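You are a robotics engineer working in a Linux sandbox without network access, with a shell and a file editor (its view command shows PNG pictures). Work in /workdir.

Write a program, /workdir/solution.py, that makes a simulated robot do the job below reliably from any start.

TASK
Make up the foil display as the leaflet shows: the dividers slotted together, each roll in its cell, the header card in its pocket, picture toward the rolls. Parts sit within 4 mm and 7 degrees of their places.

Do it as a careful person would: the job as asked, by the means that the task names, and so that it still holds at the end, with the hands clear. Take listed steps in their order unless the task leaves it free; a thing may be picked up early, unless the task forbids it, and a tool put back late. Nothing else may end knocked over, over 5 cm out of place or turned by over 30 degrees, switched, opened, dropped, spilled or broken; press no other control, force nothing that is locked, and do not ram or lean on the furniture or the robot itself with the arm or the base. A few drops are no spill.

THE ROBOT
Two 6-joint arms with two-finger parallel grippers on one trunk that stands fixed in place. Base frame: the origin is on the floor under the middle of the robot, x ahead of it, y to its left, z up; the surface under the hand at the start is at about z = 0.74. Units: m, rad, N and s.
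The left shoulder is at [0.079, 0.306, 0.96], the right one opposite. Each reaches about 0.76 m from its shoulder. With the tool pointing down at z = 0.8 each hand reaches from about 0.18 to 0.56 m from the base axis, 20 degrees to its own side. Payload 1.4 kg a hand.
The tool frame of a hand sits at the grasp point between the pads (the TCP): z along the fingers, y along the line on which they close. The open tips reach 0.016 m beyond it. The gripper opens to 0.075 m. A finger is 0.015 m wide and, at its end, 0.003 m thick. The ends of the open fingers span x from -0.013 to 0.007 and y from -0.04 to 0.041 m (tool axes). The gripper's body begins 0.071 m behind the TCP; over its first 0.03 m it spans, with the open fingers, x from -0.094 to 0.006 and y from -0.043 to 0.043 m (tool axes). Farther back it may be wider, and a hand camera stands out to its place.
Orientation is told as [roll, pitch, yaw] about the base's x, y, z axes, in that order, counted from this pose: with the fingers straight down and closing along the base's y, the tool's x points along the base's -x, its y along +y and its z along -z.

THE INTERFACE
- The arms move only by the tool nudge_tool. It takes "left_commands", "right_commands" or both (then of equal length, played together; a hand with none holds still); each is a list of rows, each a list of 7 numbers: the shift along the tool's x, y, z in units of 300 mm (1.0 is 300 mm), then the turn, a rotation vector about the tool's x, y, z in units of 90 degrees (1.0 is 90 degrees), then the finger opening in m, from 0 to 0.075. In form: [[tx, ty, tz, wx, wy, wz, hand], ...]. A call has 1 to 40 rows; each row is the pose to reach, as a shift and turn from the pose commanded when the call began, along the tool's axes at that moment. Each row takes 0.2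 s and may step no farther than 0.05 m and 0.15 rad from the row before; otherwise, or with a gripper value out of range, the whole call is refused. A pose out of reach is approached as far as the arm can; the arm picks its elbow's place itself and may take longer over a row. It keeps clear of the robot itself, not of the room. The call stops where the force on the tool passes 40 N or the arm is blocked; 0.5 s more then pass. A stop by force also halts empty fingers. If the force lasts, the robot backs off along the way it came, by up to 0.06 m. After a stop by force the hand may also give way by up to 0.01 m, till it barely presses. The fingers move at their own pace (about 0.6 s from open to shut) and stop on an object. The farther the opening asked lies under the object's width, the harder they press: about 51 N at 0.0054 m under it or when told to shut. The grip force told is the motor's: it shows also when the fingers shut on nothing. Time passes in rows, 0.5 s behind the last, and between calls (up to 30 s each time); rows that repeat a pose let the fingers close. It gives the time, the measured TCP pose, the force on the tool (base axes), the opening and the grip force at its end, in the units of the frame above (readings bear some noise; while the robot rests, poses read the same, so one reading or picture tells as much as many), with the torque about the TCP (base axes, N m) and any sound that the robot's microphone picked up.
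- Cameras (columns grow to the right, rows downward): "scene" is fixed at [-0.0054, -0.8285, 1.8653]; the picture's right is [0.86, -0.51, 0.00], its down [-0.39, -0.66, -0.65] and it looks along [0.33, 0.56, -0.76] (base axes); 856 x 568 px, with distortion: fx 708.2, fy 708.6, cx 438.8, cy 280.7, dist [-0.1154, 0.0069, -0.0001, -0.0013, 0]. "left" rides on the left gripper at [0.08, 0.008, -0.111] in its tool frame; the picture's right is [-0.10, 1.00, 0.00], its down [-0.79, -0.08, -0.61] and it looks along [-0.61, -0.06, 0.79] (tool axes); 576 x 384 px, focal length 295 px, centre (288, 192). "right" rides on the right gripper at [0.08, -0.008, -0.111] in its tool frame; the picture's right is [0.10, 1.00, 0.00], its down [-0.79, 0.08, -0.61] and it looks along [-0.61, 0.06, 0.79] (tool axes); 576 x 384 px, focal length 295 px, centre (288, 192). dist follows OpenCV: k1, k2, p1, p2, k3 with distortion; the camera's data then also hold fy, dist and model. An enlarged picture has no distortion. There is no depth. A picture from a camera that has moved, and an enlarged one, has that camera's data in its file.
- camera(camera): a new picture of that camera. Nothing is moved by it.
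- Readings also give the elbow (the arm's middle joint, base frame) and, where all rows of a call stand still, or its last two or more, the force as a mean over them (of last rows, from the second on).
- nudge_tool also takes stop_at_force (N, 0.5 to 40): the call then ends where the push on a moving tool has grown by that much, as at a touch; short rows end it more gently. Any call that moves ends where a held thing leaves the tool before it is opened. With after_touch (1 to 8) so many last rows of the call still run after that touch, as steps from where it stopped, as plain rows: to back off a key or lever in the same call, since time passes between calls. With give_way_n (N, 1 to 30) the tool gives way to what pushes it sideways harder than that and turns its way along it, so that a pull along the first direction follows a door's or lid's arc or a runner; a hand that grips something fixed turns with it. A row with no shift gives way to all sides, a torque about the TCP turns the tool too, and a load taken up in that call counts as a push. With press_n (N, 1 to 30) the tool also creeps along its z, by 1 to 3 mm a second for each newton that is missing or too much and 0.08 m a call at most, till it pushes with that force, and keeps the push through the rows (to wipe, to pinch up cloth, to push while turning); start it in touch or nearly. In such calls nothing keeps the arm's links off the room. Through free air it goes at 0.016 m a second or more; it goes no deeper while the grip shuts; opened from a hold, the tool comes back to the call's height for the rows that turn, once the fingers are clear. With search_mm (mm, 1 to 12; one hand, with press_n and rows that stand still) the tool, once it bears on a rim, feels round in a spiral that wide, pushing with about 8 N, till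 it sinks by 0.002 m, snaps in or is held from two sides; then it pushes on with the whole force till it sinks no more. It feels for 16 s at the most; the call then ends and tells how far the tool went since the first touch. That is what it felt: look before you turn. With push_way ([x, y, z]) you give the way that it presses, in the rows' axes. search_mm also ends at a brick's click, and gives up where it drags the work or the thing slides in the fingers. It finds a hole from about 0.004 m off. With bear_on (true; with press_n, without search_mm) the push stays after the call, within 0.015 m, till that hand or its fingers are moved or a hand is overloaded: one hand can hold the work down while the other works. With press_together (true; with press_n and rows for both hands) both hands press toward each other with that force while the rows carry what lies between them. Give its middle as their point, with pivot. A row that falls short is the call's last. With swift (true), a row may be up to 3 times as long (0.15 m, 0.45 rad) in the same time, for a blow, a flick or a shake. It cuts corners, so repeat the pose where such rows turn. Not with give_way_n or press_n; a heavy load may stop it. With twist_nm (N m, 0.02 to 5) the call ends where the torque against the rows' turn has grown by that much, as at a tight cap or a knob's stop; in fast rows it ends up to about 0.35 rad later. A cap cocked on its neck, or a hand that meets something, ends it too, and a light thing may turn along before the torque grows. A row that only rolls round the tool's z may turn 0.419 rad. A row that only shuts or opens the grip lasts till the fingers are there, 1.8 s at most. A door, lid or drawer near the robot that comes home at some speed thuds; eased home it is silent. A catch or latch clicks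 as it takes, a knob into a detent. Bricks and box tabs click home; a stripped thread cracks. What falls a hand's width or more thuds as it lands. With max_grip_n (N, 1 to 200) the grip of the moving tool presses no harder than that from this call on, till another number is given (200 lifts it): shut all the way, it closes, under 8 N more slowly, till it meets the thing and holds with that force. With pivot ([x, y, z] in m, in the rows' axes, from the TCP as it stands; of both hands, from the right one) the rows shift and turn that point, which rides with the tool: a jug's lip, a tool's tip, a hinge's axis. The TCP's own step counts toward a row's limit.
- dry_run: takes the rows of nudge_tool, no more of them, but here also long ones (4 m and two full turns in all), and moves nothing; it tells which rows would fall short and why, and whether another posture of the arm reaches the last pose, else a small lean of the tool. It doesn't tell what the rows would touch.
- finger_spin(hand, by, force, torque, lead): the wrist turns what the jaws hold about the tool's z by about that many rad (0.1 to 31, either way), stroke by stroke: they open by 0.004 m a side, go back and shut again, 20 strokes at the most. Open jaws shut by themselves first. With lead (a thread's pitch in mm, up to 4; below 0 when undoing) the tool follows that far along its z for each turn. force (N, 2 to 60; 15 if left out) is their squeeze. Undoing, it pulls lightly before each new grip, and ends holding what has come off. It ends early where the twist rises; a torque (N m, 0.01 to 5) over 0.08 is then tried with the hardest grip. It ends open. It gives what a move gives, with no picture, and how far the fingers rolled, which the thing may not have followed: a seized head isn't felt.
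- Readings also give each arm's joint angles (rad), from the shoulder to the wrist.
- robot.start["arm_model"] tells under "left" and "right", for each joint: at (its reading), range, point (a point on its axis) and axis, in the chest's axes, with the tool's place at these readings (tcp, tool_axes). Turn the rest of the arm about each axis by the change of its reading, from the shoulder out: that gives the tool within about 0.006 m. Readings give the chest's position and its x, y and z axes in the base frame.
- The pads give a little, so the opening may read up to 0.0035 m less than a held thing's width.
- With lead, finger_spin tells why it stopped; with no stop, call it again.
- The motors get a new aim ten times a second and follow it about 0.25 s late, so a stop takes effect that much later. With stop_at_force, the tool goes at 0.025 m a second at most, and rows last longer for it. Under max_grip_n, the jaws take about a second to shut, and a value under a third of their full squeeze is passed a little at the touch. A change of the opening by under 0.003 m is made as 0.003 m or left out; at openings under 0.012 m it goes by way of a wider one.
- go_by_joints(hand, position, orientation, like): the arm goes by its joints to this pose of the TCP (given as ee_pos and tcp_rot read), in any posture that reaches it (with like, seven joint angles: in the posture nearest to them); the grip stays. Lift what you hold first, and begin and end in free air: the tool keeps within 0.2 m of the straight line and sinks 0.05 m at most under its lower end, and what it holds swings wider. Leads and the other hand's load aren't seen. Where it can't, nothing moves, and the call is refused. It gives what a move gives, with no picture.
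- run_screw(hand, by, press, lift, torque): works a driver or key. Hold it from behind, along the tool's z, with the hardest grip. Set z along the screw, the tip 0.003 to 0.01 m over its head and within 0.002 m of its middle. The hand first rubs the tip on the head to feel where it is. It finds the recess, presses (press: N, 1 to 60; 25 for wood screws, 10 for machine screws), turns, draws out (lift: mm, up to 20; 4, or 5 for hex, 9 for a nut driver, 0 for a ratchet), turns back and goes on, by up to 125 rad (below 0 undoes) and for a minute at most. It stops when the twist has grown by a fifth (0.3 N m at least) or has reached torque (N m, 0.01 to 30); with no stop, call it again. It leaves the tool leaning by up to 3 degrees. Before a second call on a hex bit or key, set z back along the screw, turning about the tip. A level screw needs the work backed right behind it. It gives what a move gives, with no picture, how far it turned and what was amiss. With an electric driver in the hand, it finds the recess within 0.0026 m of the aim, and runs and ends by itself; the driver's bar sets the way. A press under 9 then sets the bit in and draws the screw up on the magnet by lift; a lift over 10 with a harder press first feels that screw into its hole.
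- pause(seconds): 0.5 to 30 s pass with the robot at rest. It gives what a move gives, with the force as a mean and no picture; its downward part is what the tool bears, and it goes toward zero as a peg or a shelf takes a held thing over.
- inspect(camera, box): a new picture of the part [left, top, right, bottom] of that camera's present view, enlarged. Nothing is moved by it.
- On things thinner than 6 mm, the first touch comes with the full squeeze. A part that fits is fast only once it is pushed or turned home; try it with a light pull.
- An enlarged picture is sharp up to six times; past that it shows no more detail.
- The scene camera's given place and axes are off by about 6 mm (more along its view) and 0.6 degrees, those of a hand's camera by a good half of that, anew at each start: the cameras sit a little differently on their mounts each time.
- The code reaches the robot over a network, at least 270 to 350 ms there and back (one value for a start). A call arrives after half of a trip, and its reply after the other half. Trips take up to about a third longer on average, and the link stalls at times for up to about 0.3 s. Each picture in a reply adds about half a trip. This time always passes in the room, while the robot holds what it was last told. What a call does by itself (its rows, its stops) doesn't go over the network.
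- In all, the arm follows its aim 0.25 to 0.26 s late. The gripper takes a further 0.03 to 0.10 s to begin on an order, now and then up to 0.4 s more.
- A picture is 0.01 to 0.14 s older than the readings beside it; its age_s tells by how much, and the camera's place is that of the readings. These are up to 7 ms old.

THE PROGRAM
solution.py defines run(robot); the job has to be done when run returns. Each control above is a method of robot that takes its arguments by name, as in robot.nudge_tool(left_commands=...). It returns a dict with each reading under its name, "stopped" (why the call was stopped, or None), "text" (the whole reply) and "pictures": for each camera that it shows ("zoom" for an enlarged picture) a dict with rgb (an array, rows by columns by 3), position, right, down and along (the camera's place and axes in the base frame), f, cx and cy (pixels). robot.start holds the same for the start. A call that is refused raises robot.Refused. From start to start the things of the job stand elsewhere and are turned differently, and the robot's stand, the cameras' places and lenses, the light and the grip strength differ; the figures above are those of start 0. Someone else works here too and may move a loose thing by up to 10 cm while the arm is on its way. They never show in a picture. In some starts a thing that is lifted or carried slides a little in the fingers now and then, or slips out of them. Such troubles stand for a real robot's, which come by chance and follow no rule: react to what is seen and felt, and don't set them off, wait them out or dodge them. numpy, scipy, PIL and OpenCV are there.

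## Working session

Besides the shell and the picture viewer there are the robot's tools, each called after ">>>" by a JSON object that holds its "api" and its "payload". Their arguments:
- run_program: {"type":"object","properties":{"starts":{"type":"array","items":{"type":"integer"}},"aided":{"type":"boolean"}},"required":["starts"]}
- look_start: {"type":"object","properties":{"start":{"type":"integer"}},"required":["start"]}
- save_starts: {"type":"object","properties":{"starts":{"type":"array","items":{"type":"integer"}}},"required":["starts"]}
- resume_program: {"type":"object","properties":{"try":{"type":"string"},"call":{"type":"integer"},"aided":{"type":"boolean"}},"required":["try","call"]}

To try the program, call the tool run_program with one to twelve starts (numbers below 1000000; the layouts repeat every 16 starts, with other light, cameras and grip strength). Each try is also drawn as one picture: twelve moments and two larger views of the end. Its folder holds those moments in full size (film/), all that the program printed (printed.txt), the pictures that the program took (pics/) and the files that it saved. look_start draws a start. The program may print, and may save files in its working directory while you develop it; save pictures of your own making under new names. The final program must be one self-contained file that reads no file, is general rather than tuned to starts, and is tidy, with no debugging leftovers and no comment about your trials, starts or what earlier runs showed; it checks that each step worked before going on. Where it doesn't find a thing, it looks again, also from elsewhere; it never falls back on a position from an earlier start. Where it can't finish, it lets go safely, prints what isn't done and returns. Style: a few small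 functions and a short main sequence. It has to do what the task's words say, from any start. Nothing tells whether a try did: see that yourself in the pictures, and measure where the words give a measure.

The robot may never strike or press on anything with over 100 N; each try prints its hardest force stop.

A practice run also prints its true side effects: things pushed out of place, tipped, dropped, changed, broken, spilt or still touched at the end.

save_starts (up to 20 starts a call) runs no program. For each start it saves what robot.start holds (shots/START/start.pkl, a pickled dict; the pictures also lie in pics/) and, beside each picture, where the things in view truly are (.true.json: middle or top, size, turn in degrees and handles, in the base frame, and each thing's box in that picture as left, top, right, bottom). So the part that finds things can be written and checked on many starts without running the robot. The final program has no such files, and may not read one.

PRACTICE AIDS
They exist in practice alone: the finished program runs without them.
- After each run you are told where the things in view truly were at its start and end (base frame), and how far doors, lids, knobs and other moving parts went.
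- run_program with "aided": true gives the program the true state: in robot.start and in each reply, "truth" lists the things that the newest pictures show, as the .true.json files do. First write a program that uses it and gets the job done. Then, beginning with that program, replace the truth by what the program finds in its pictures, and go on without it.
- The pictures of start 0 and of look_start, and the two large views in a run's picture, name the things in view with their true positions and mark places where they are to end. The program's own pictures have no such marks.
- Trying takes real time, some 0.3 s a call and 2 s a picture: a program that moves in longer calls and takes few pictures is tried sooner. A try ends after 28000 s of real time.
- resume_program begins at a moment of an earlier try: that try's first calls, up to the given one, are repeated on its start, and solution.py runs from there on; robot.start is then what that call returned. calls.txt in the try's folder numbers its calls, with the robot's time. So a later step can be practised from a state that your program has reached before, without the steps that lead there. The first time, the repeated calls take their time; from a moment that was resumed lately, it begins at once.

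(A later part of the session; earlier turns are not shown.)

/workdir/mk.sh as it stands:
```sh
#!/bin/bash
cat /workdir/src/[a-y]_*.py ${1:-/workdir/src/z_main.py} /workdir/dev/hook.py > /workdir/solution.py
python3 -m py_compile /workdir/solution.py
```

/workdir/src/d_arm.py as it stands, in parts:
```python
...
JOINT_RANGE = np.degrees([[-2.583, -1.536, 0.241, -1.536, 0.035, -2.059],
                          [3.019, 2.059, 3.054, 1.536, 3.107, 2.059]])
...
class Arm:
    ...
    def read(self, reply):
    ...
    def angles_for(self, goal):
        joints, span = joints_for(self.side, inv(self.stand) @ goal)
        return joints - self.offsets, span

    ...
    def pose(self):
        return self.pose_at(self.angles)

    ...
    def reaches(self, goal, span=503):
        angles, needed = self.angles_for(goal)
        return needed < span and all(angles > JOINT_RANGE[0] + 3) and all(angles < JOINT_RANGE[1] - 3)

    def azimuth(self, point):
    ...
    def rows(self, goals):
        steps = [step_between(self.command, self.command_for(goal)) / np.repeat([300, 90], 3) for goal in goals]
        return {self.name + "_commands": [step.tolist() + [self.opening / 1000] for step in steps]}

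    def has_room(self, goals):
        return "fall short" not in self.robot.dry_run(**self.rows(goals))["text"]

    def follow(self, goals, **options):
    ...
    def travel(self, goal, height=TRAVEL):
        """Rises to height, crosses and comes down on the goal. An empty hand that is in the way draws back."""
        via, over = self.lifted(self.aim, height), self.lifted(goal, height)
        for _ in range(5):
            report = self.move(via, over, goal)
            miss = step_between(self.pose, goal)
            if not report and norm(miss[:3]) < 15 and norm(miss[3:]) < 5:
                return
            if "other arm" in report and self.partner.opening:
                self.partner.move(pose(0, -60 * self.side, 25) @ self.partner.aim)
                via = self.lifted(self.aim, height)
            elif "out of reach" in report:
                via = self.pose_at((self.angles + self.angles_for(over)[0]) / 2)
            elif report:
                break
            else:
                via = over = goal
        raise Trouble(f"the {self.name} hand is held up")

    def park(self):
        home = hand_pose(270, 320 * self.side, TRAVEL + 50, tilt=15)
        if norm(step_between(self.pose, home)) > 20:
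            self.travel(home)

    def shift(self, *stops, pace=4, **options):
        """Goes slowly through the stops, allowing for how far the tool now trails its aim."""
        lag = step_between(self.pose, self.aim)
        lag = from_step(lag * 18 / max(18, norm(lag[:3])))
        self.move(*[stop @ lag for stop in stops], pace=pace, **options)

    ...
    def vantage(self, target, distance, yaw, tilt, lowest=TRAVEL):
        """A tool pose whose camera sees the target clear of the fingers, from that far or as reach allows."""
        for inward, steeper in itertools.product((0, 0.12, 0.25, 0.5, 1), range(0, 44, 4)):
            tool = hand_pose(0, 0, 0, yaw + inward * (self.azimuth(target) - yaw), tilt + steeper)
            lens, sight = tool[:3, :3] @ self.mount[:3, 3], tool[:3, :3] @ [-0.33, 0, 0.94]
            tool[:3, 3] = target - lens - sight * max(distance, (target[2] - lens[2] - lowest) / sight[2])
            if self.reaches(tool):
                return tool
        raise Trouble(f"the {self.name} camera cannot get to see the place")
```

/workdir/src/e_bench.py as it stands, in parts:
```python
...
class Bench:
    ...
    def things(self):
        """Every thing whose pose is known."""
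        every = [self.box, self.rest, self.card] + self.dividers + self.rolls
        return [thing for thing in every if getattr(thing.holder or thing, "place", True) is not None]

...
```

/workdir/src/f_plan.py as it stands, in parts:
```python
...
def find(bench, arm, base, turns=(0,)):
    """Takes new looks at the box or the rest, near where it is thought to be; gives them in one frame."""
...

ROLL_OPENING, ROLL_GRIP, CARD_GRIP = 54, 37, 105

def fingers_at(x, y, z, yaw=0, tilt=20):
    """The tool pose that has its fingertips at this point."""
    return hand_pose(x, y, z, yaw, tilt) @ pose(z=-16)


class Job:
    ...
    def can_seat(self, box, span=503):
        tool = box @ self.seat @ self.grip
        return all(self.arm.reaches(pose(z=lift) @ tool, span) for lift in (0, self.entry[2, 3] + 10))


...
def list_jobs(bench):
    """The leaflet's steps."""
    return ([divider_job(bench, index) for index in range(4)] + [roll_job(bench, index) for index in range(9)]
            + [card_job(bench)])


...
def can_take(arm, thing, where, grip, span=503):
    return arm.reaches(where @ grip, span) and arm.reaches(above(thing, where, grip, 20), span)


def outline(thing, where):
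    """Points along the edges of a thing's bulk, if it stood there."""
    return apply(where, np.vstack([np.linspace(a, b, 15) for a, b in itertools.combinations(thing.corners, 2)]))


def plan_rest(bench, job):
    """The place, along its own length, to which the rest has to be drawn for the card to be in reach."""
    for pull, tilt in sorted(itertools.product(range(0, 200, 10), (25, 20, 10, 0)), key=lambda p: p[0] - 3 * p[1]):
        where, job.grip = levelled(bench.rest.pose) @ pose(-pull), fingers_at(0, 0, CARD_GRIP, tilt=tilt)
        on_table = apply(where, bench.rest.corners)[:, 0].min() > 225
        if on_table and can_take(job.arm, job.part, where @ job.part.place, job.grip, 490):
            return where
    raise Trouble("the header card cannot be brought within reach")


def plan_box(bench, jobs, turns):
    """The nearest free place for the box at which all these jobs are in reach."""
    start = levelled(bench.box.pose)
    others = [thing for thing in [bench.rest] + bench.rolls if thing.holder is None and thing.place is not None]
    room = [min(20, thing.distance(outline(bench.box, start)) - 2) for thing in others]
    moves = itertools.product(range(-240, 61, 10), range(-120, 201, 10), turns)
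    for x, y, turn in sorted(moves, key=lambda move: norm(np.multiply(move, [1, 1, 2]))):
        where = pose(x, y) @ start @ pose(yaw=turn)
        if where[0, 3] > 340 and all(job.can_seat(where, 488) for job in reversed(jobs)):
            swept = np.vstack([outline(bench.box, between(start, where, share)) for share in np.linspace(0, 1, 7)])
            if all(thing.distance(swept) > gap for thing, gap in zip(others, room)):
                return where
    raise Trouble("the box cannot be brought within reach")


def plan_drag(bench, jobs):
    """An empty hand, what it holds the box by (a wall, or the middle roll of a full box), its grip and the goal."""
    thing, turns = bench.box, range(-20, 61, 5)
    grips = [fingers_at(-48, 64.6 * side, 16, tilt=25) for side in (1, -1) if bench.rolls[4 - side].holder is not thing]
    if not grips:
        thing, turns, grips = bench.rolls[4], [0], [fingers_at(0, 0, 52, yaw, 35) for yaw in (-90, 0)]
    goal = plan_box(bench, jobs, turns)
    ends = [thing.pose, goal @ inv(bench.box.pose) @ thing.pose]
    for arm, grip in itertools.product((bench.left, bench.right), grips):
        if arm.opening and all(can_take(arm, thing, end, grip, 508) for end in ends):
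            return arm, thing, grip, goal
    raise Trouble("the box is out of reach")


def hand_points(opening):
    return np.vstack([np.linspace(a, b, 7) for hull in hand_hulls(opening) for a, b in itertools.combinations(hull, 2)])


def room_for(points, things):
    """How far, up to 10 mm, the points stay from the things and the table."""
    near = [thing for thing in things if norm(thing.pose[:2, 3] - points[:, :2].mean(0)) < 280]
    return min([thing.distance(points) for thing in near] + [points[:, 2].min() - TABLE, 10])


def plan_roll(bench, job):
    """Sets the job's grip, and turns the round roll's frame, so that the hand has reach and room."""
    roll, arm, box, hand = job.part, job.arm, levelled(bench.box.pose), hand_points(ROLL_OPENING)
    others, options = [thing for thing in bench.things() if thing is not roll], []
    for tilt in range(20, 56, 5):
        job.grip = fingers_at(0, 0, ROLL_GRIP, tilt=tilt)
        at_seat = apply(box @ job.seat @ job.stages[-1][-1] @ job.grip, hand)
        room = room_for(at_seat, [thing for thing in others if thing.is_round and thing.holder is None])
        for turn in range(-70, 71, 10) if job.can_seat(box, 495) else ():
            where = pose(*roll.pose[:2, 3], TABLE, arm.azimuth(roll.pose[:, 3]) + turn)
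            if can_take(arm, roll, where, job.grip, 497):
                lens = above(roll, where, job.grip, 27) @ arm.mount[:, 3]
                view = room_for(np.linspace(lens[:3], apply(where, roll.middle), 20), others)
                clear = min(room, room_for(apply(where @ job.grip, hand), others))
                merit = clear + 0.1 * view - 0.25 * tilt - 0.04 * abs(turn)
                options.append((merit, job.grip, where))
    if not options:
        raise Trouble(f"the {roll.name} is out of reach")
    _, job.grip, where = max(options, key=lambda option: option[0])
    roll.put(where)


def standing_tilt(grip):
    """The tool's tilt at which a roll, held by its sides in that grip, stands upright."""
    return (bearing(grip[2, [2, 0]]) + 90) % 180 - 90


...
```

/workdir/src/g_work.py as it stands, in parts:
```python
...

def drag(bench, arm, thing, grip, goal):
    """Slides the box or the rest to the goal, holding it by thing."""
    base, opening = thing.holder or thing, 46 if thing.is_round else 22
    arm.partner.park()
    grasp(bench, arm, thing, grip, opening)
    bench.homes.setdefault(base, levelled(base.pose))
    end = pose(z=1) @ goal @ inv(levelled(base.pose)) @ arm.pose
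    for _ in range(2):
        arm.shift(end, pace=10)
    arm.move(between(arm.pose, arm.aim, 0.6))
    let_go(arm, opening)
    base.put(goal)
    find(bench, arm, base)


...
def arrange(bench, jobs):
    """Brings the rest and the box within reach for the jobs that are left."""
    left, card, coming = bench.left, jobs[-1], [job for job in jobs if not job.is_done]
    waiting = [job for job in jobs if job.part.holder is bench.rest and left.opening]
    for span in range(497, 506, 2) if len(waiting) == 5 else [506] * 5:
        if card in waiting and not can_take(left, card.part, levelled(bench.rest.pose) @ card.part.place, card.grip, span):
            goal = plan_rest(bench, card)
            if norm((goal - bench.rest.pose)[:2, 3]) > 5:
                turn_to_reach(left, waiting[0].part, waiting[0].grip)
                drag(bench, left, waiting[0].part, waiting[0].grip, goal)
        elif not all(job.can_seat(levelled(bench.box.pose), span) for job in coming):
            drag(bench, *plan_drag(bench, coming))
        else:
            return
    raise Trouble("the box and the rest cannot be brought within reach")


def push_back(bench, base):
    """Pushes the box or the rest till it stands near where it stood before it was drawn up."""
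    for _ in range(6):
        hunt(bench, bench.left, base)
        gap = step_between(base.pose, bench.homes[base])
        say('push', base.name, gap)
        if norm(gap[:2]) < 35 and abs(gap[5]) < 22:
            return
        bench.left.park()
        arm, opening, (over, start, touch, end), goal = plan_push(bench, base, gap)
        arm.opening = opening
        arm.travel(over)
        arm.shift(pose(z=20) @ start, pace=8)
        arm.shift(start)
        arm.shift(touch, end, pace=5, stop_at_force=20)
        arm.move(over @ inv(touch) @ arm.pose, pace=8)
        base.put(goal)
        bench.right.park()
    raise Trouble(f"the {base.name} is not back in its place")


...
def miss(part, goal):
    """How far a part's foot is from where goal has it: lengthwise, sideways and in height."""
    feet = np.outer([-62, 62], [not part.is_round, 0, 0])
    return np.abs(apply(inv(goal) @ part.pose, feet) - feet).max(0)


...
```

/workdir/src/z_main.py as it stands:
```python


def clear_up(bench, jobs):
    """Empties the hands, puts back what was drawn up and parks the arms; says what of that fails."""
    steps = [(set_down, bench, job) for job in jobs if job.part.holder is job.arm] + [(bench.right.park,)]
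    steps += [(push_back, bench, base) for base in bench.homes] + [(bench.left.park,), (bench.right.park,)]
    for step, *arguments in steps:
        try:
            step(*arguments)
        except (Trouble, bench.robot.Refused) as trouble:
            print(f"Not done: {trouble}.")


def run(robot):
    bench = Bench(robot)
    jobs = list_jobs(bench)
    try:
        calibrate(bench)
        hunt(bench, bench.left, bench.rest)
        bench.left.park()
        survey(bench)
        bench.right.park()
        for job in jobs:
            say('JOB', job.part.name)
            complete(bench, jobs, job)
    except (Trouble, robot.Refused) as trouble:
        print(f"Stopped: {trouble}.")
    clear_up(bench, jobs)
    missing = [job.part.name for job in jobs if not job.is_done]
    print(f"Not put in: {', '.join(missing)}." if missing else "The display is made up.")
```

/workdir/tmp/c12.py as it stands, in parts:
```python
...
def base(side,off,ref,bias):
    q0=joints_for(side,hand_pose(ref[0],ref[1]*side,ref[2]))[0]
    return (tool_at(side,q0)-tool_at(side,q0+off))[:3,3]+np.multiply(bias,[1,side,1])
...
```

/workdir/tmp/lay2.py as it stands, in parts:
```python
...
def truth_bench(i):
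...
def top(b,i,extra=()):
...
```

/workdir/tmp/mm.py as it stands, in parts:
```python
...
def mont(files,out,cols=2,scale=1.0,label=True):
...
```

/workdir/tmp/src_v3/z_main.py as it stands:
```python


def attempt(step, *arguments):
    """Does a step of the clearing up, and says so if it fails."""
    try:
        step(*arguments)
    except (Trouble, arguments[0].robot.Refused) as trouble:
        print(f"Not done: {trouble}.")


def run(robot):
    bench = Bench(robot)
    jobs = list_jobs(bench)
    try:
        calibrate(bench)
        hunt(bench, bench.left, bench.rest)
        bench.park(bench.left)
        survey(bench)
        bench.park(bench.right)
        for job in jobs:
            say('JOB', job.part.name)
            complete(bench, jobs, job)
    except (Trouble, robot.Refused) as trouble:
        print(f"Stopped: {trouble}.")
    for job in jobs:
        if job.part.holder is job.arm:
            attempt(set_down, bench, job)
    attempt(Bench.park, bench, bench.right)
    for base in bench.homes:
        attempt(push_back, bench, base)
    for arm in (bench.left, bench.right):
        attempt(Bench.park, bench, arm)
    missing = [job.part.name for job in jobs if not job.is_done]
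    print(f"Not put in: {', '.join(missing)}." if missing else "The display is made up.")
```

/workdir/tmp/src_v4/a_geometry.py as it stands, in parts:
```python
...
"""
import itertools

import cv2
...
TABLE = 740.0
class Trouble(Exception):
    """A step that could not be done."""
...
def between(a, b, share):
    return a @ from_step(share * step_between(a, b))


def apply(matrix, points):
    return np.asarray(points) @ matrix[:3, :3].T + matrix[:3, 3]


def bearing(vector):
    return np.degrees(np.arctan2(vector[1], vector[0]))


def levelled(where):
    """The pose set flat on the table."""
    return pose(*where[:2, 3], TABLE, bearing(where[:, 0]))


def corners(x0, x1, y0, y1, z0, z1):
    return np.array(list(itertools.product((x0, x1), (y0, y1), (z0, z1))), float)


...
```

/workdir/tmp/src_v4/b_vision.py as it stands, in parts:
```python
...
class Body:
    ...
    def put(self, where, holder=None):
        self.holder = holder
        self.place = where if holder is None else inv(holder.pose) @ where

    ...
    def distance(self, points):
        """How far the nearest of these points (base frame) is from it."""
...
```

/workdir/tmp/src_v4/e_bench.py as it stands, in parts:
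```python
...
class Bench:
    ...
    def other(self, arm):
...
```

```bash
cd /workdir && python3 - <<'E'
def sub(f,a,b,n=1):
    s=open(f).read();assert s.count(a)>=1,(f,a);assert n==0 or s.count(a)==n,(f,a,s.count(a));open(f,'w').write(s.replace(a,b))
f='src/d_arm.py'
sub(f,'''        angles, needed = self.angles_for(goal)
        return needed < span and all(angles > JOINT_RANGE[0] + 3) and all(angles < JOINT_RANGE[1] - 3)
''','''        """Whether the goal takes less than that span; a shorter one also keeps farther from the joints' ends."""
        (angles, needed), spare = self.angles_for(goal), (515 - span) / 4
        return needed < span and all(angles > JOINT_RANGE[0] + spare) and all(angles < JOINT_RANGE[1] - spare)
''')
sub(f,'''    def has_room(self, goals):
        return "fall short" not in self.robot.dry_run(**self.rows(goals))["text"]
''','''    def has_room(self, goals, hindrance="fall short"):
        return hindrance not in self.robot.dry_run(**self.rows(goals))["text"]
''')
sub(f,'''            if self.reaches(tool):
                return tool
''','''            if self.reaches(tool) and self.has_room([tool], "robot's body"):
                return tool
''')
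sub(f,'''            if not report and norm(miss[:3]) < 15 and norm(miss[3:]) < 5:
''','''            if "stopped in" not in report and norm(miss[:3]) < 15 and norm(miss[3:]) < 5:
''')
f='src/f_plan.py'
s=open(f).read()
a=s.index('def plan_drag');b=s.index('def hand_points');c=s.index('def plan_roll')
s=s[:a]+s[b:c]+'''def plan_drag(bench, jobs):
    """An empty hand, what it holds the box by (a wall, or the middle roll of a full box), its grip and the goal."""
    box, sides = bench.box, [side for side in (1, -1) if bench.rolls[4 - side].holder is not bench.box]
    thing, goal = box if sides else bench.rolls[4], plan_box(bench, jobs, range(-20, 61, 5) if sides else [0])
    holds = [(-48, 64.6 * side, 16, 0) for side in sides] or [(0, 0, 52, -90), (0, 0, 52, 0)]
    way = [between(box.pose, goal, share) @ inv(box.pose) @ thing.pose for share in (0, 0.5, 1)]
    others, options = [other for other in bench.things() if box not in (other, other.holder)], []
    for arm, tilt, hold in itertools.product((bench.left, bench.right), (25, 40, 10), holds):
        grip = fingers_at(*hold, tilt)
        if arm.opening and all(can_take(arm, thing, where, grip, 505) for where in way):
            hand = np.vstack([apply(where @ grip, hand_points(22)) for where in way])
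            options.append((room_for(hand, others), arm, grip))
    if not options:
        raise Trouble("the box is out of reach")
    _, arm, grip = max(options, key=lambda option: option[0])
    return arm, thing, grip, goal


'''+s[c:]
open(f,'w').write(s)
sub('src/g_work.py','waiting[0].grip, goal)','waiting[0].grip, goal @ pose(-SLOT_PLAY))')
sub(f,'ROLL_OPENING, ROLL_GRIP, CARD_GRIP = 54, 37, 105','ROLL_OPENING, ROLL_GRIP, CARD_GRIP, SLOT_PLAY = 54, 37, 105, 7')
E
cat > tmp/p7.py <<'E'
from lay2 import *
rng=np.random.default_rng(int(sys.argv[1]))
for i in range(16):
    t=time.time();b=truth_bench(i);J=list_jobs(b)
    r0=b.rest.pose;b0=b.box.pose
    r=plan_rest(b,J[-1]);b.rest.put(r@pose(-5*(norm(r-r0)>5)));o=''
    for k in range(3):
        if k:
            for _ in range(200):
                a=rng.uniform(-1.5,1.8);w=pose(90*np.cos(a),90*np.sin(a))@b0
                if all(x.distance(outline(b.box,w))>8 for x in b.things() if x is not b.box): break
            else: continue
            b.box.put(w)
        try:
            arm,thing,grip,w=plan_drag(b,J)
            hand=np.vstack([apply(x@grip,hand_points(22)) for x in (b.box.pose,w)])
            o+=' | %s>%s %.0f %s y%.0f t%.0f room %.0f'%(b.box.pose[:2,3].astype(int),w[:2,3].astype(int),bearing(w[:,0]),arm.name[0],grip[1,3],standing_tilt(grip),room_for(hand,[x for x in b.things() if x is not b.box]))
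        except Trouble as e: o+=' | %s %s'%(b.box.pose[:2,3].astype(int),e)
    print(i,'pull %.0f t%.0f'%(norm((r-r0)[:2,3]),standing_tilt(J[-1].grip)),o,flush=True)
E
cd tmp && time python3 p7.py 0
```

```text
0 pull 110 t25  | [467 -68]>[407 -28] 19 l y65 t25 room 10 | [541 -17]>[451  22] 29 l y65 t25 room 10 | [500  15]>[450  35] 24 l y65 t25 room 10
1 pull 30 t25  | [526 -31]>[436  19] 21 l y65 t25 room 10 | [531  58] the box cannot be brought within reach | [604  12]>[464  42] 31 l y65 t25 room 10
2 pull 150 t25  | [492 -20]>[412  30] 4 l y65 t25 room 10 | [547  50]>[357 -19] 4 l y-65 t40 room 9 | [578   6]>[438  26] 19 l y-65 t25 room 10
3 pull 90 t25  | [493  35]>[463  35] 32 l y65 t25 room 10 | [547 -36] the box cannot be brought within reach | [579  60]>[459  40] 32 l y65 t25 room 10
4 pull 60 t25  | [500  23]>[430  53] 9 l y65 t25 room 10 | [578 -21]>[448  28] 24 l y65 t25 room 10 | [589  13]>[469  63] 29 l y65 t25 room 10
5 pull 60 t25  | [532  51]>[462  61] 26 l y-65 t25 room 8 | [600 109]>[470  59] 31 l y65 t10 room -1 | [604 104]>[464  54] 31 l y65 t40 room -1
6 pull 80 t25  | [436  20]>[386  40] -14 l y65 t25 room 10 | [513  65]>[423  95] -4 l y-65 t25 room 10 | [523   0]>[433  49] 11 l y65 t25 room 10
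7 pull 70 t25  | [469  37]>[419  47] 4 l y65 t25 room 10 | [534  99]>[444  99] 9 l y65 t25 room 10 | [540  91]>[450  91] 14 l y65 t25 room 10
8 pull 0 t25  | [451  -9]>[411  21] 6 l y65 t25 room 10 | [515  53]>[445  83] 11 l y-65 t25 room 10 | [538 -28]>[448  21] 26 l y65 t25 room 10
9 pull 0 t10  | [447 -25]>[357  45] -20 l y65 t25 room 10 | [504  44]>[394 104] -20 l y-65 t25 room 10 | [459  64]>[389  94] -20 l y-65 t25 room 10
10 pull 70 t25  | [528 -66]>[428  -6] 24 l y65 t25 room 10 | [526  23]>[446  13] 29 l y-65 t25 room 10 | [613 -94]>[433   5] 24 r y-65 t25 room 10
11 pull 40 t25  | [510  69]>[450  89] 13 l y65 t25 room 10 | [590 109]>[450  99] 13 l y65 t25 room 10 | [586 116]>[456  86] 18 l y65 t25 room 10
12 pull 90 t25  | [474   5]>[434  15] 20 l y65 t25 room 10 | [502  90]>[452  90] 15 l y65 t25 room 10 | [515  85]>[465  75] 25 l y65 t25 room 10
13 pull 110 t25  | [513 -10]>[423  30] 11 l y65 t25 room 10 | [581 -68]>[441  11] 26 r y-65 t25 room 10 | [596 -44]>[456  25] 31 r y-65 t25 room 10
14 pull 70 t0  | [578  12]>[388  92] -42 l y-65 t25 room 10 | [667  10] the box cannot be brought within reach | [616  93] the box cannot be brought within reach
15 pull 100 t20  | [444 -84]>[394 -14] 20 l y65 t25 room 10 | [526 -47]>[406   2] 20 l y65 t25 room 10 | [511 -24]>[411  15] 20 l y65 t25 room 10
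real	1m38.567s
user	1m36.316s
sys	0m2.388s
```

```bash
cd /workdir/tmp && cat > p8.py <<'E'
from lay2 import *
ims=[]
for i,x,y in((1,531,58),(3,547,-36),(14,667,10),(14,616,93),(14,631,95),(5,600,109)):
    b=truth_bench(i);J=list_jobs(b);r0=b.rest.pose;r=plan_rest(b,J[-1]);b.rest.put(r@pose(-5*(norm(r-r0)>5)))
    b.box.put(pose(x,y,TABLE,bearing(b.box.pose[:,0])));ex=[];t=time.time()
    try:
        arm,thing,grip,w=plan_drag(b,J);w=w if isinstance(w,list) else [w];ex=[(b.box,u,(200,0,0)) for u in w];print(i,arm.name,grip[1,3],[u[:2,3] for u in w],time.time()-t)
    except Trouble as e: print(i,e,time.time()-t)
    ims.append(top(b,i,ex+[(b.card,b.card.pose,(0,0,255))]))
mont(ims,'a.png',3)
E
python3 p8.py
```

```text
1 the box cannot be brought within reach 15.259869575500488
3 the box cannot be brought within reach 16.410019397735596
14 the box cannot be brought within reach 1.6738595962524414
14 the box cannot be brought within reach 3.2044615745544434
14 the box cannot be brought within reach 2.3910703659057617
5 left 64.6 [array([470.,  59.])] 1.37441086769104
```

View /workdir/tmp/a.png

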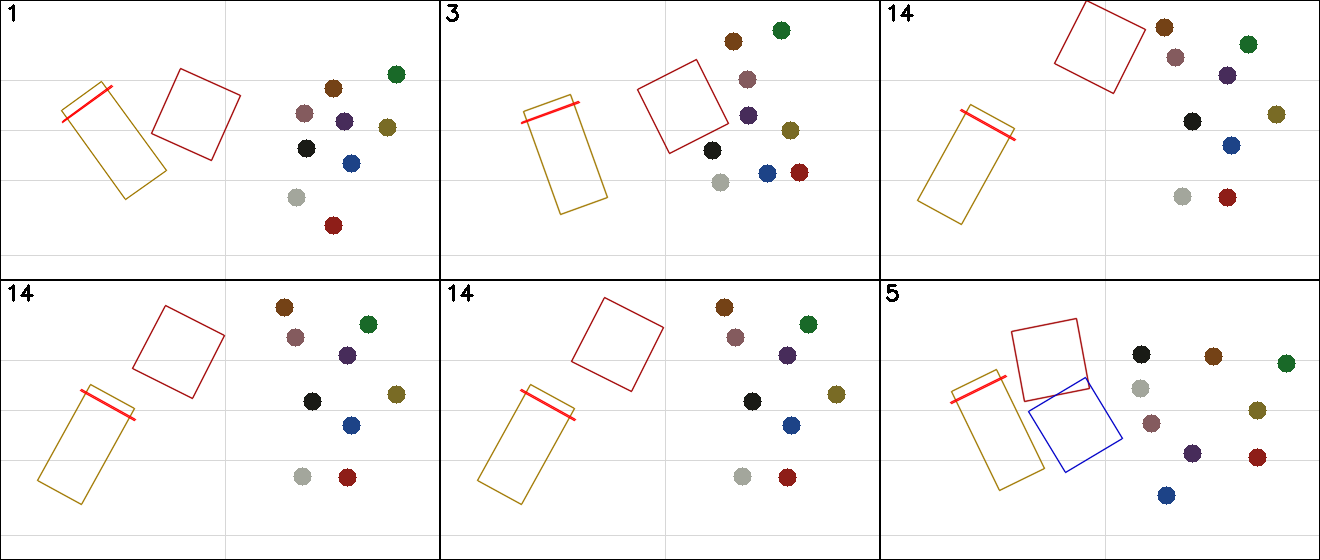

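```bash
cd /workdir && python3 - <<'E'
def sub(f,a,b,n=1):
    s=open(f).read();assert s.count(a)>=1,(f,a);assert n==0 or s.count(a)==n,(f,a,s.count(a));open(f,'w').write(s.replace(a,b))
f='src/f_plan.py'
s=open(f).read()
a=s.index('def outline');b=s.index('def plan_rest')
s=s[:a]+s[b:]
a=s.index('def plan_box');b=s.index('def hand_points')
s=s[:a]+'''def plan_box(bench, jobs, others, turns):
    """The cheapest way for the box, past the other things, to a place at which all these jobs are in reach."""
    start = levelled(bench.box.pose)
    points = np.vstack([apply(thing.pose, thing.points[::3]) for thing in others])
    steps = [(np.array(step), norm(np.multiply(step, [1, 1, 2])))
             for step in itertools.product((-10, 0, 10), (-10, 0, 10), turns)]
    queue, ways = [(0, (0, 0, 0), None)], {None: []}
    while queue:
        cost, move, last = heapq.heappop(queue)
        if move in ways:
            continue
        where = pose(*move[:2]) @ start @ pose(yaw=move[2])
        ways[move] = ways[last] + [where]
        outside = np.abs(apply(inv(where), points)[:, :2]) - bench.box.corners[-1, :2]
        room = (norm(np.maximum(outside, 0), axis=1) + np.minimum(outside.max(1), 0)).min()
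        if room > 15 and all(job.can_seat(where, 488) for job in reversed(jobs)):
            return ways[move]
        if where[0, 3] > 345 and -20 <= move[2] <= 60 and cost < 700:
            for step, length in steps:
                heapq.heappush(queue, (cost + length * (1 + np.exp((15 - room) / 5)), tuple(move + step), move))
    raise Trouble("the box cannot be brought within reach")


'''+s[b:]
a=s.index('def plan_drag');b=s.index('def plan_roll')
s=s[:a]+'''def plan_drag(bench, jobs):
    """An empty hand, what it holds the box by (a wall, or the middle roll of a full box), its grip and the way."""
    box, sides = bench.box, [side for side in (1, -1) if bench.rolls[4 - side].holder is not bench.box]
    others = [other for other in bench.things() if box not in (other, other.holder)]
    thing, way = box if sides else bench.rolls[4], plan_box(bench, jobs, others, (-5, 0, 5) if sides else [0])
    holds = [(-48, 64.6 * side, 16, 0) for side in sides] or [(0, 0, 52, -90), (0, 0, 52, 0)]
    places, options = [where @ inv(box.pose) @ thing.pose for where in way[::3] + way[-1:]], []
    for arm, tilt, hold in itertools.product((bench.left, bench.right), (25, 40, 10), holds):
        grip, hand = fingers_at(*hold, tilt), hand_points(22)
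        if arm.opening and all(can_take(arm, thing, place, grip, 505) for place in places):
            options.append((min(room_for(apply(place @ grip, hand), others) for place in places), arm, grip))
    if not options:
        raise Trouble("the box is out of reach")
    _, arm, grip = max(options, key=lambda option: option[0])
    return arm, thing, grip, way


'''+s[b:]
open(f,'w').write(s)
sub('src/a_geometry.py','import itertools\n','import heapq\nimport itertools\n')
f='src/g_work.py'
sub(f,'''def drag(bench, arm, thing, grip, goal):
    """Slides the box or the rest to the goal, holding it by thing."""''','''def drag(bench, arm, thing, grip, way):
    """Slides the box or the rest along a way of poses, holding it by thing."""''')
sub(f,'''    bench.homes.setdefault(base, levelled(base.pose))
    end = pose(z=1) @ goal @ inv(levelled(base.pose)) @ arm.pose
    for _ in range(2):
        arm.shift(end, pace=10)
''','''    stops = [pose(z=1) @ where @ inv(levelled(base.pose)) @ arm.pose for where in way[2:-1:2] + way[-1:]]
    arm.shift(*stops, pace=10)
    arm.shift(stops[-1], pace=10)
''')
sub(f,'''    base.put(goal)
    find(bench, arm, base)''','''    base.put(way[-1])
    find(bench, arm, base)''')
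sub(f,'goal @ pose(-SLOT_PLAY))','[goal @ pose(-SLOT_PLAY)])')
sub('src/z_main.py','''        bench.left.park()
        survey''','''        bench.homes = {base: levelled(base.pose) for base in (bench.rest, bench.box)}
        bench.left.park()
        survey''')
E
cd tmp && python3 p8.py && sed -i 's/arm,thing,grip,w=plan_drag(b,J)$/arm,thing,grip,W=plan_drag(b,J);w=W[-1]/' p7.py && time python3 p7.py 1
```

```text
1 left -64.6 [array([531.,  58.]), array([531.,  48.]), array([531.,  38.]), array([531.,  28.]), array([521.,  18.]), array([511.,  18.]), array([501.,  18.]), array([491.,  18.]), array([481.,  18.]), array([471.,  18.]), array([461.,  18.]), array([451.,  28.])] 2.918376922607422
3 left 64.6 [array([547., -36.]), array([547., -26.]), array([547., -16.]), array([547.,  -6.]), array([547.,   4.]), array([537.,  14.]), array([527.,  24.]), array([517.,  34.]), array([507.,  34.]), array([497.,  34.]), array([487.,  34.]), array([477.,  34.]), array([467.,  34.]), array([457.,  34.])] 2.5656347274780273
14 left -64.6 [array([667.,  10.]), array([657.,  20.]), array([647.,  30.]), array([637.,  30.]), array([627.,  30.]), array([617.,  30.]), array([607.,  30.]), array([597.,  30.]), array([587.,  30.]), array([577.,  30.]), array([567.,  30.]), array([557.,  30.]), array([547.,  30.]), array([537.,  30.]), array([527.,  30.]), array([517.,  30.]), array([507.,  30.]), array([497.,  30.]), array([487.,  30.]), array([477.,  40.]), array([467.,  50.]), array([457.,  60.]), array([447.,  70.]), array([437.,  80.]), array([427.,  90.]), array([417., 100.]), array([407., 110.]), array([397., 120.])] 11.213531494140625
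14 left -64.6 [array([616.,  93.]), array([606.,  83.]), array([596.,  73.]), array([586.,  63.]), array([576.,  63.]), array([566.,  63.]), array([556.,  63.]), array([546.,  63.]), array([536.,  63.]), array([526.,  63.]), array([516.,  63.]), array([506.,  63.]), array([496.,  63.]), array([486.,  63.]), array([476.,  63.]), array([466.,  63.]), array([456.,  63.]), array([446.,  63.]), array([436.,  73.]), array([426.,  83.]), array([416.,  93.]), array([406., 103.]), array([396., 113.])] 8.218119144439697
14 left -64.6 [array([631.,  95.]), array([621.,  85.]), array([611.,  75.]), array([601.,  65.]), array([591.,  65.]), array([581.,  65.]), array([571.,  65.]), array([561.,  65.]), array([551.,  65.]), array([541.,  65.]), array([531.,  65.]), array([521.,  65.]), array([511.,  65.]), array([501.,  65.]), array([491.,  65.]), array([481.,  65.]), array([471.,  65.]), array([461.,  65.]), array([451.,  75.]), array([441.,  85.]), array([431.,  95.]), array([421., 105.]), array([411., 115.]), array([401., 125.])] 9.478814125061035
5 left 64.6 [array([600., 109.]), array([600.,  99.]), array([590.,  89.]), array([580.,  79.]), array([570.,  79.]), array([560.,  69.]), array([550.,  69.]), array([540.,  69.]), array([530.,  59.]), array([520.,  59.]), array([510.,  49.]), array([500.,  49.]), array([490.,  49.]), array([480.,  49.]), array([470.,  49.]), array([460.,  49.])] 2.970292329788208Traceback (most recent call last):
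  File "/workdir/tmp/p7.py", line 11, in <module>
    if all(x.distance(outline(b.box,w))>8 for x in b.things() if x is not b.box): break
       ~~~^^^^^^^^^^^^^^^^^^^^^^^^^^^^^^^^^^^^^^^^^^^^^^^^^^^^^^^^^^^^^^^^^^^^^^
  File "/workdir/tmp/p7.py", line 11, in <genexpr>
    if all(x.distance(outline(b.box,w))>8 for x in b.things() if x is not b.box): break
                      ^^^^^^^
NameError: name 'outline' is not defined

real	0m1.642s
user	0m1.658s
sys	0m0.149s
```

View /workdir/tmp/a.png

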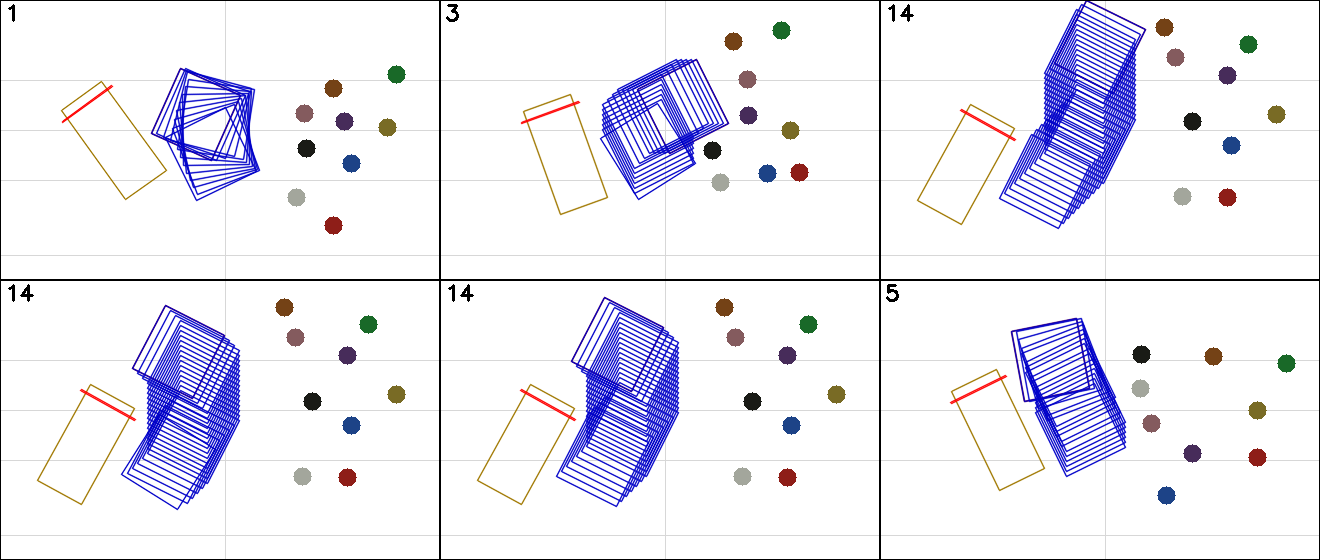

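```bash
cd /workdir/tmp && sed -i 's/outline(b.box,w)/apply(w,b.box.points)/' p7.py && time python3 p7.py 1; cd .. && ./mk.sh
```

```text
0 pull 110 t25  | [467 -68]>[417 -18] 24 l y65 t25 room 10 | [555 -51]>[465  38] 34 l y65 t25 room 10 | [461  21]>[441  21] 24 l y65 t25 room 10
1 pull 30 t25  | [526 -31]>[436  19] 21 l y65 t25 room 10 | [606 -71]>[456  28] 31 l y65 t40 room 9 | [615 -40]>[455  29] 31 r y-65 t25 room 10
2 pull 150 t25  | [492 -20]>[412  30] 4 l y65 t25 room 10 | [577   7]>[447  27] 24 l y-65 t25 room 10 | [541  55]>[441  35] 19 l y-65 t25 room 10
3 pull 90 t25  | [493  35]>[463  35] 32 l y65 t25 room 10 | [579  59]>[459  29] 32 l y65 t25 room 10 | [575  -1]>[465  38] 32 l y65 t25 room 10
4 pull 60 t25  | [500  23]>[430  53] 9 l y65 t25 room 10 | [579 -20]>[469  59] 29 l y65 t25 room 10 | [589  22]>[469  62] 29 l y65 t25 room 10
5 pull 60 t25  | [532  51]>[462  41] 31 l y65 t10 room 10 | [620  35]>[460  45] 31 l y65 t25 room 10 | [621  60]>[461  40] 31 l y65 t25 room 10
6 pull 80 t25  | [436  20]>[386  40] -14 l y65 t25 room 10 | [421 108]>[401 108] -19 l y65 t25 room 10 | [426 109]>[406 109] -19 l y65 t25 room 10
7 pull 70 t25  | [469  37]>[429  77] 4 l y65 t25 room 10 | [525 107]>[445  97] 9 l y65 t25 room 10 | [555  62]>[465  62] 29 l y65 t25 room 10
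8 pull 0 t25  | [451  -9]>[411  21] 6 l y65 t25 room 10 | [439  80]>[419  80] -4 l y-65 t25 room 10 | [539   9]>[459  49] 26 l y65 t25 room 10
9 pull 0 t10  | [447 -25]>[357  55] -35 l y65 t25 room 10 | [490  53]>[380  83] -25 l y-65 t25 room 10 | [450  64]>[390  94] -20 l y-65 t25 room 10
10 pull 70 t25  | [528 -66]>[438  14] 24 l y65 t25 room 10 | [615 -44]>[435   5] 24 r y-65 t25 room 10 | [617 -64]>[437   5] 29 r y-65 t25 room 10
11 pull 40 t25  | [510  69]>[450  69] 18 l y65 t25 room 10 | [583 121]>[443 101] 8 l y65 t25 room 10 | [590 108]>[450  98] 13 l y65 t25 room 10
12 pull 90 t25  | [474   5]>[434  15] 20 l y65 t25 room 10 | [500  91]>[460  81] 20 l y65 t25 room 10 | [523  79]>[463  69] 25 l y65 t25 room 10
13 pull 110 t25  | [513 -10]>[433  50] 11 l y-65 t25 room 10 | [578  51]>[458  31] 31 l y-65 t25 room 10 | [571 -78]>[461  31] 31 r y-65 t25 room 10
14 pull 70 t0  | [578  12]>[398 122] -27 l y-65 t25 room 10 | [614  94]>[394 104] -37 l y-65 t25 room 10 | [600  99]>[390 109] -27 l y-65 t25 room 10
15 pull 100 t20  | [444 -84]>[394 -14] 20 l y65 t25 room 10 | [464   3]>[404  43] 5 l y65 t25 room 10 | [459   4]>[409  54] 5 l y65 t25 room 10
real	2m13.417s
user	2m13.294s
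sys	0m0.276s
```

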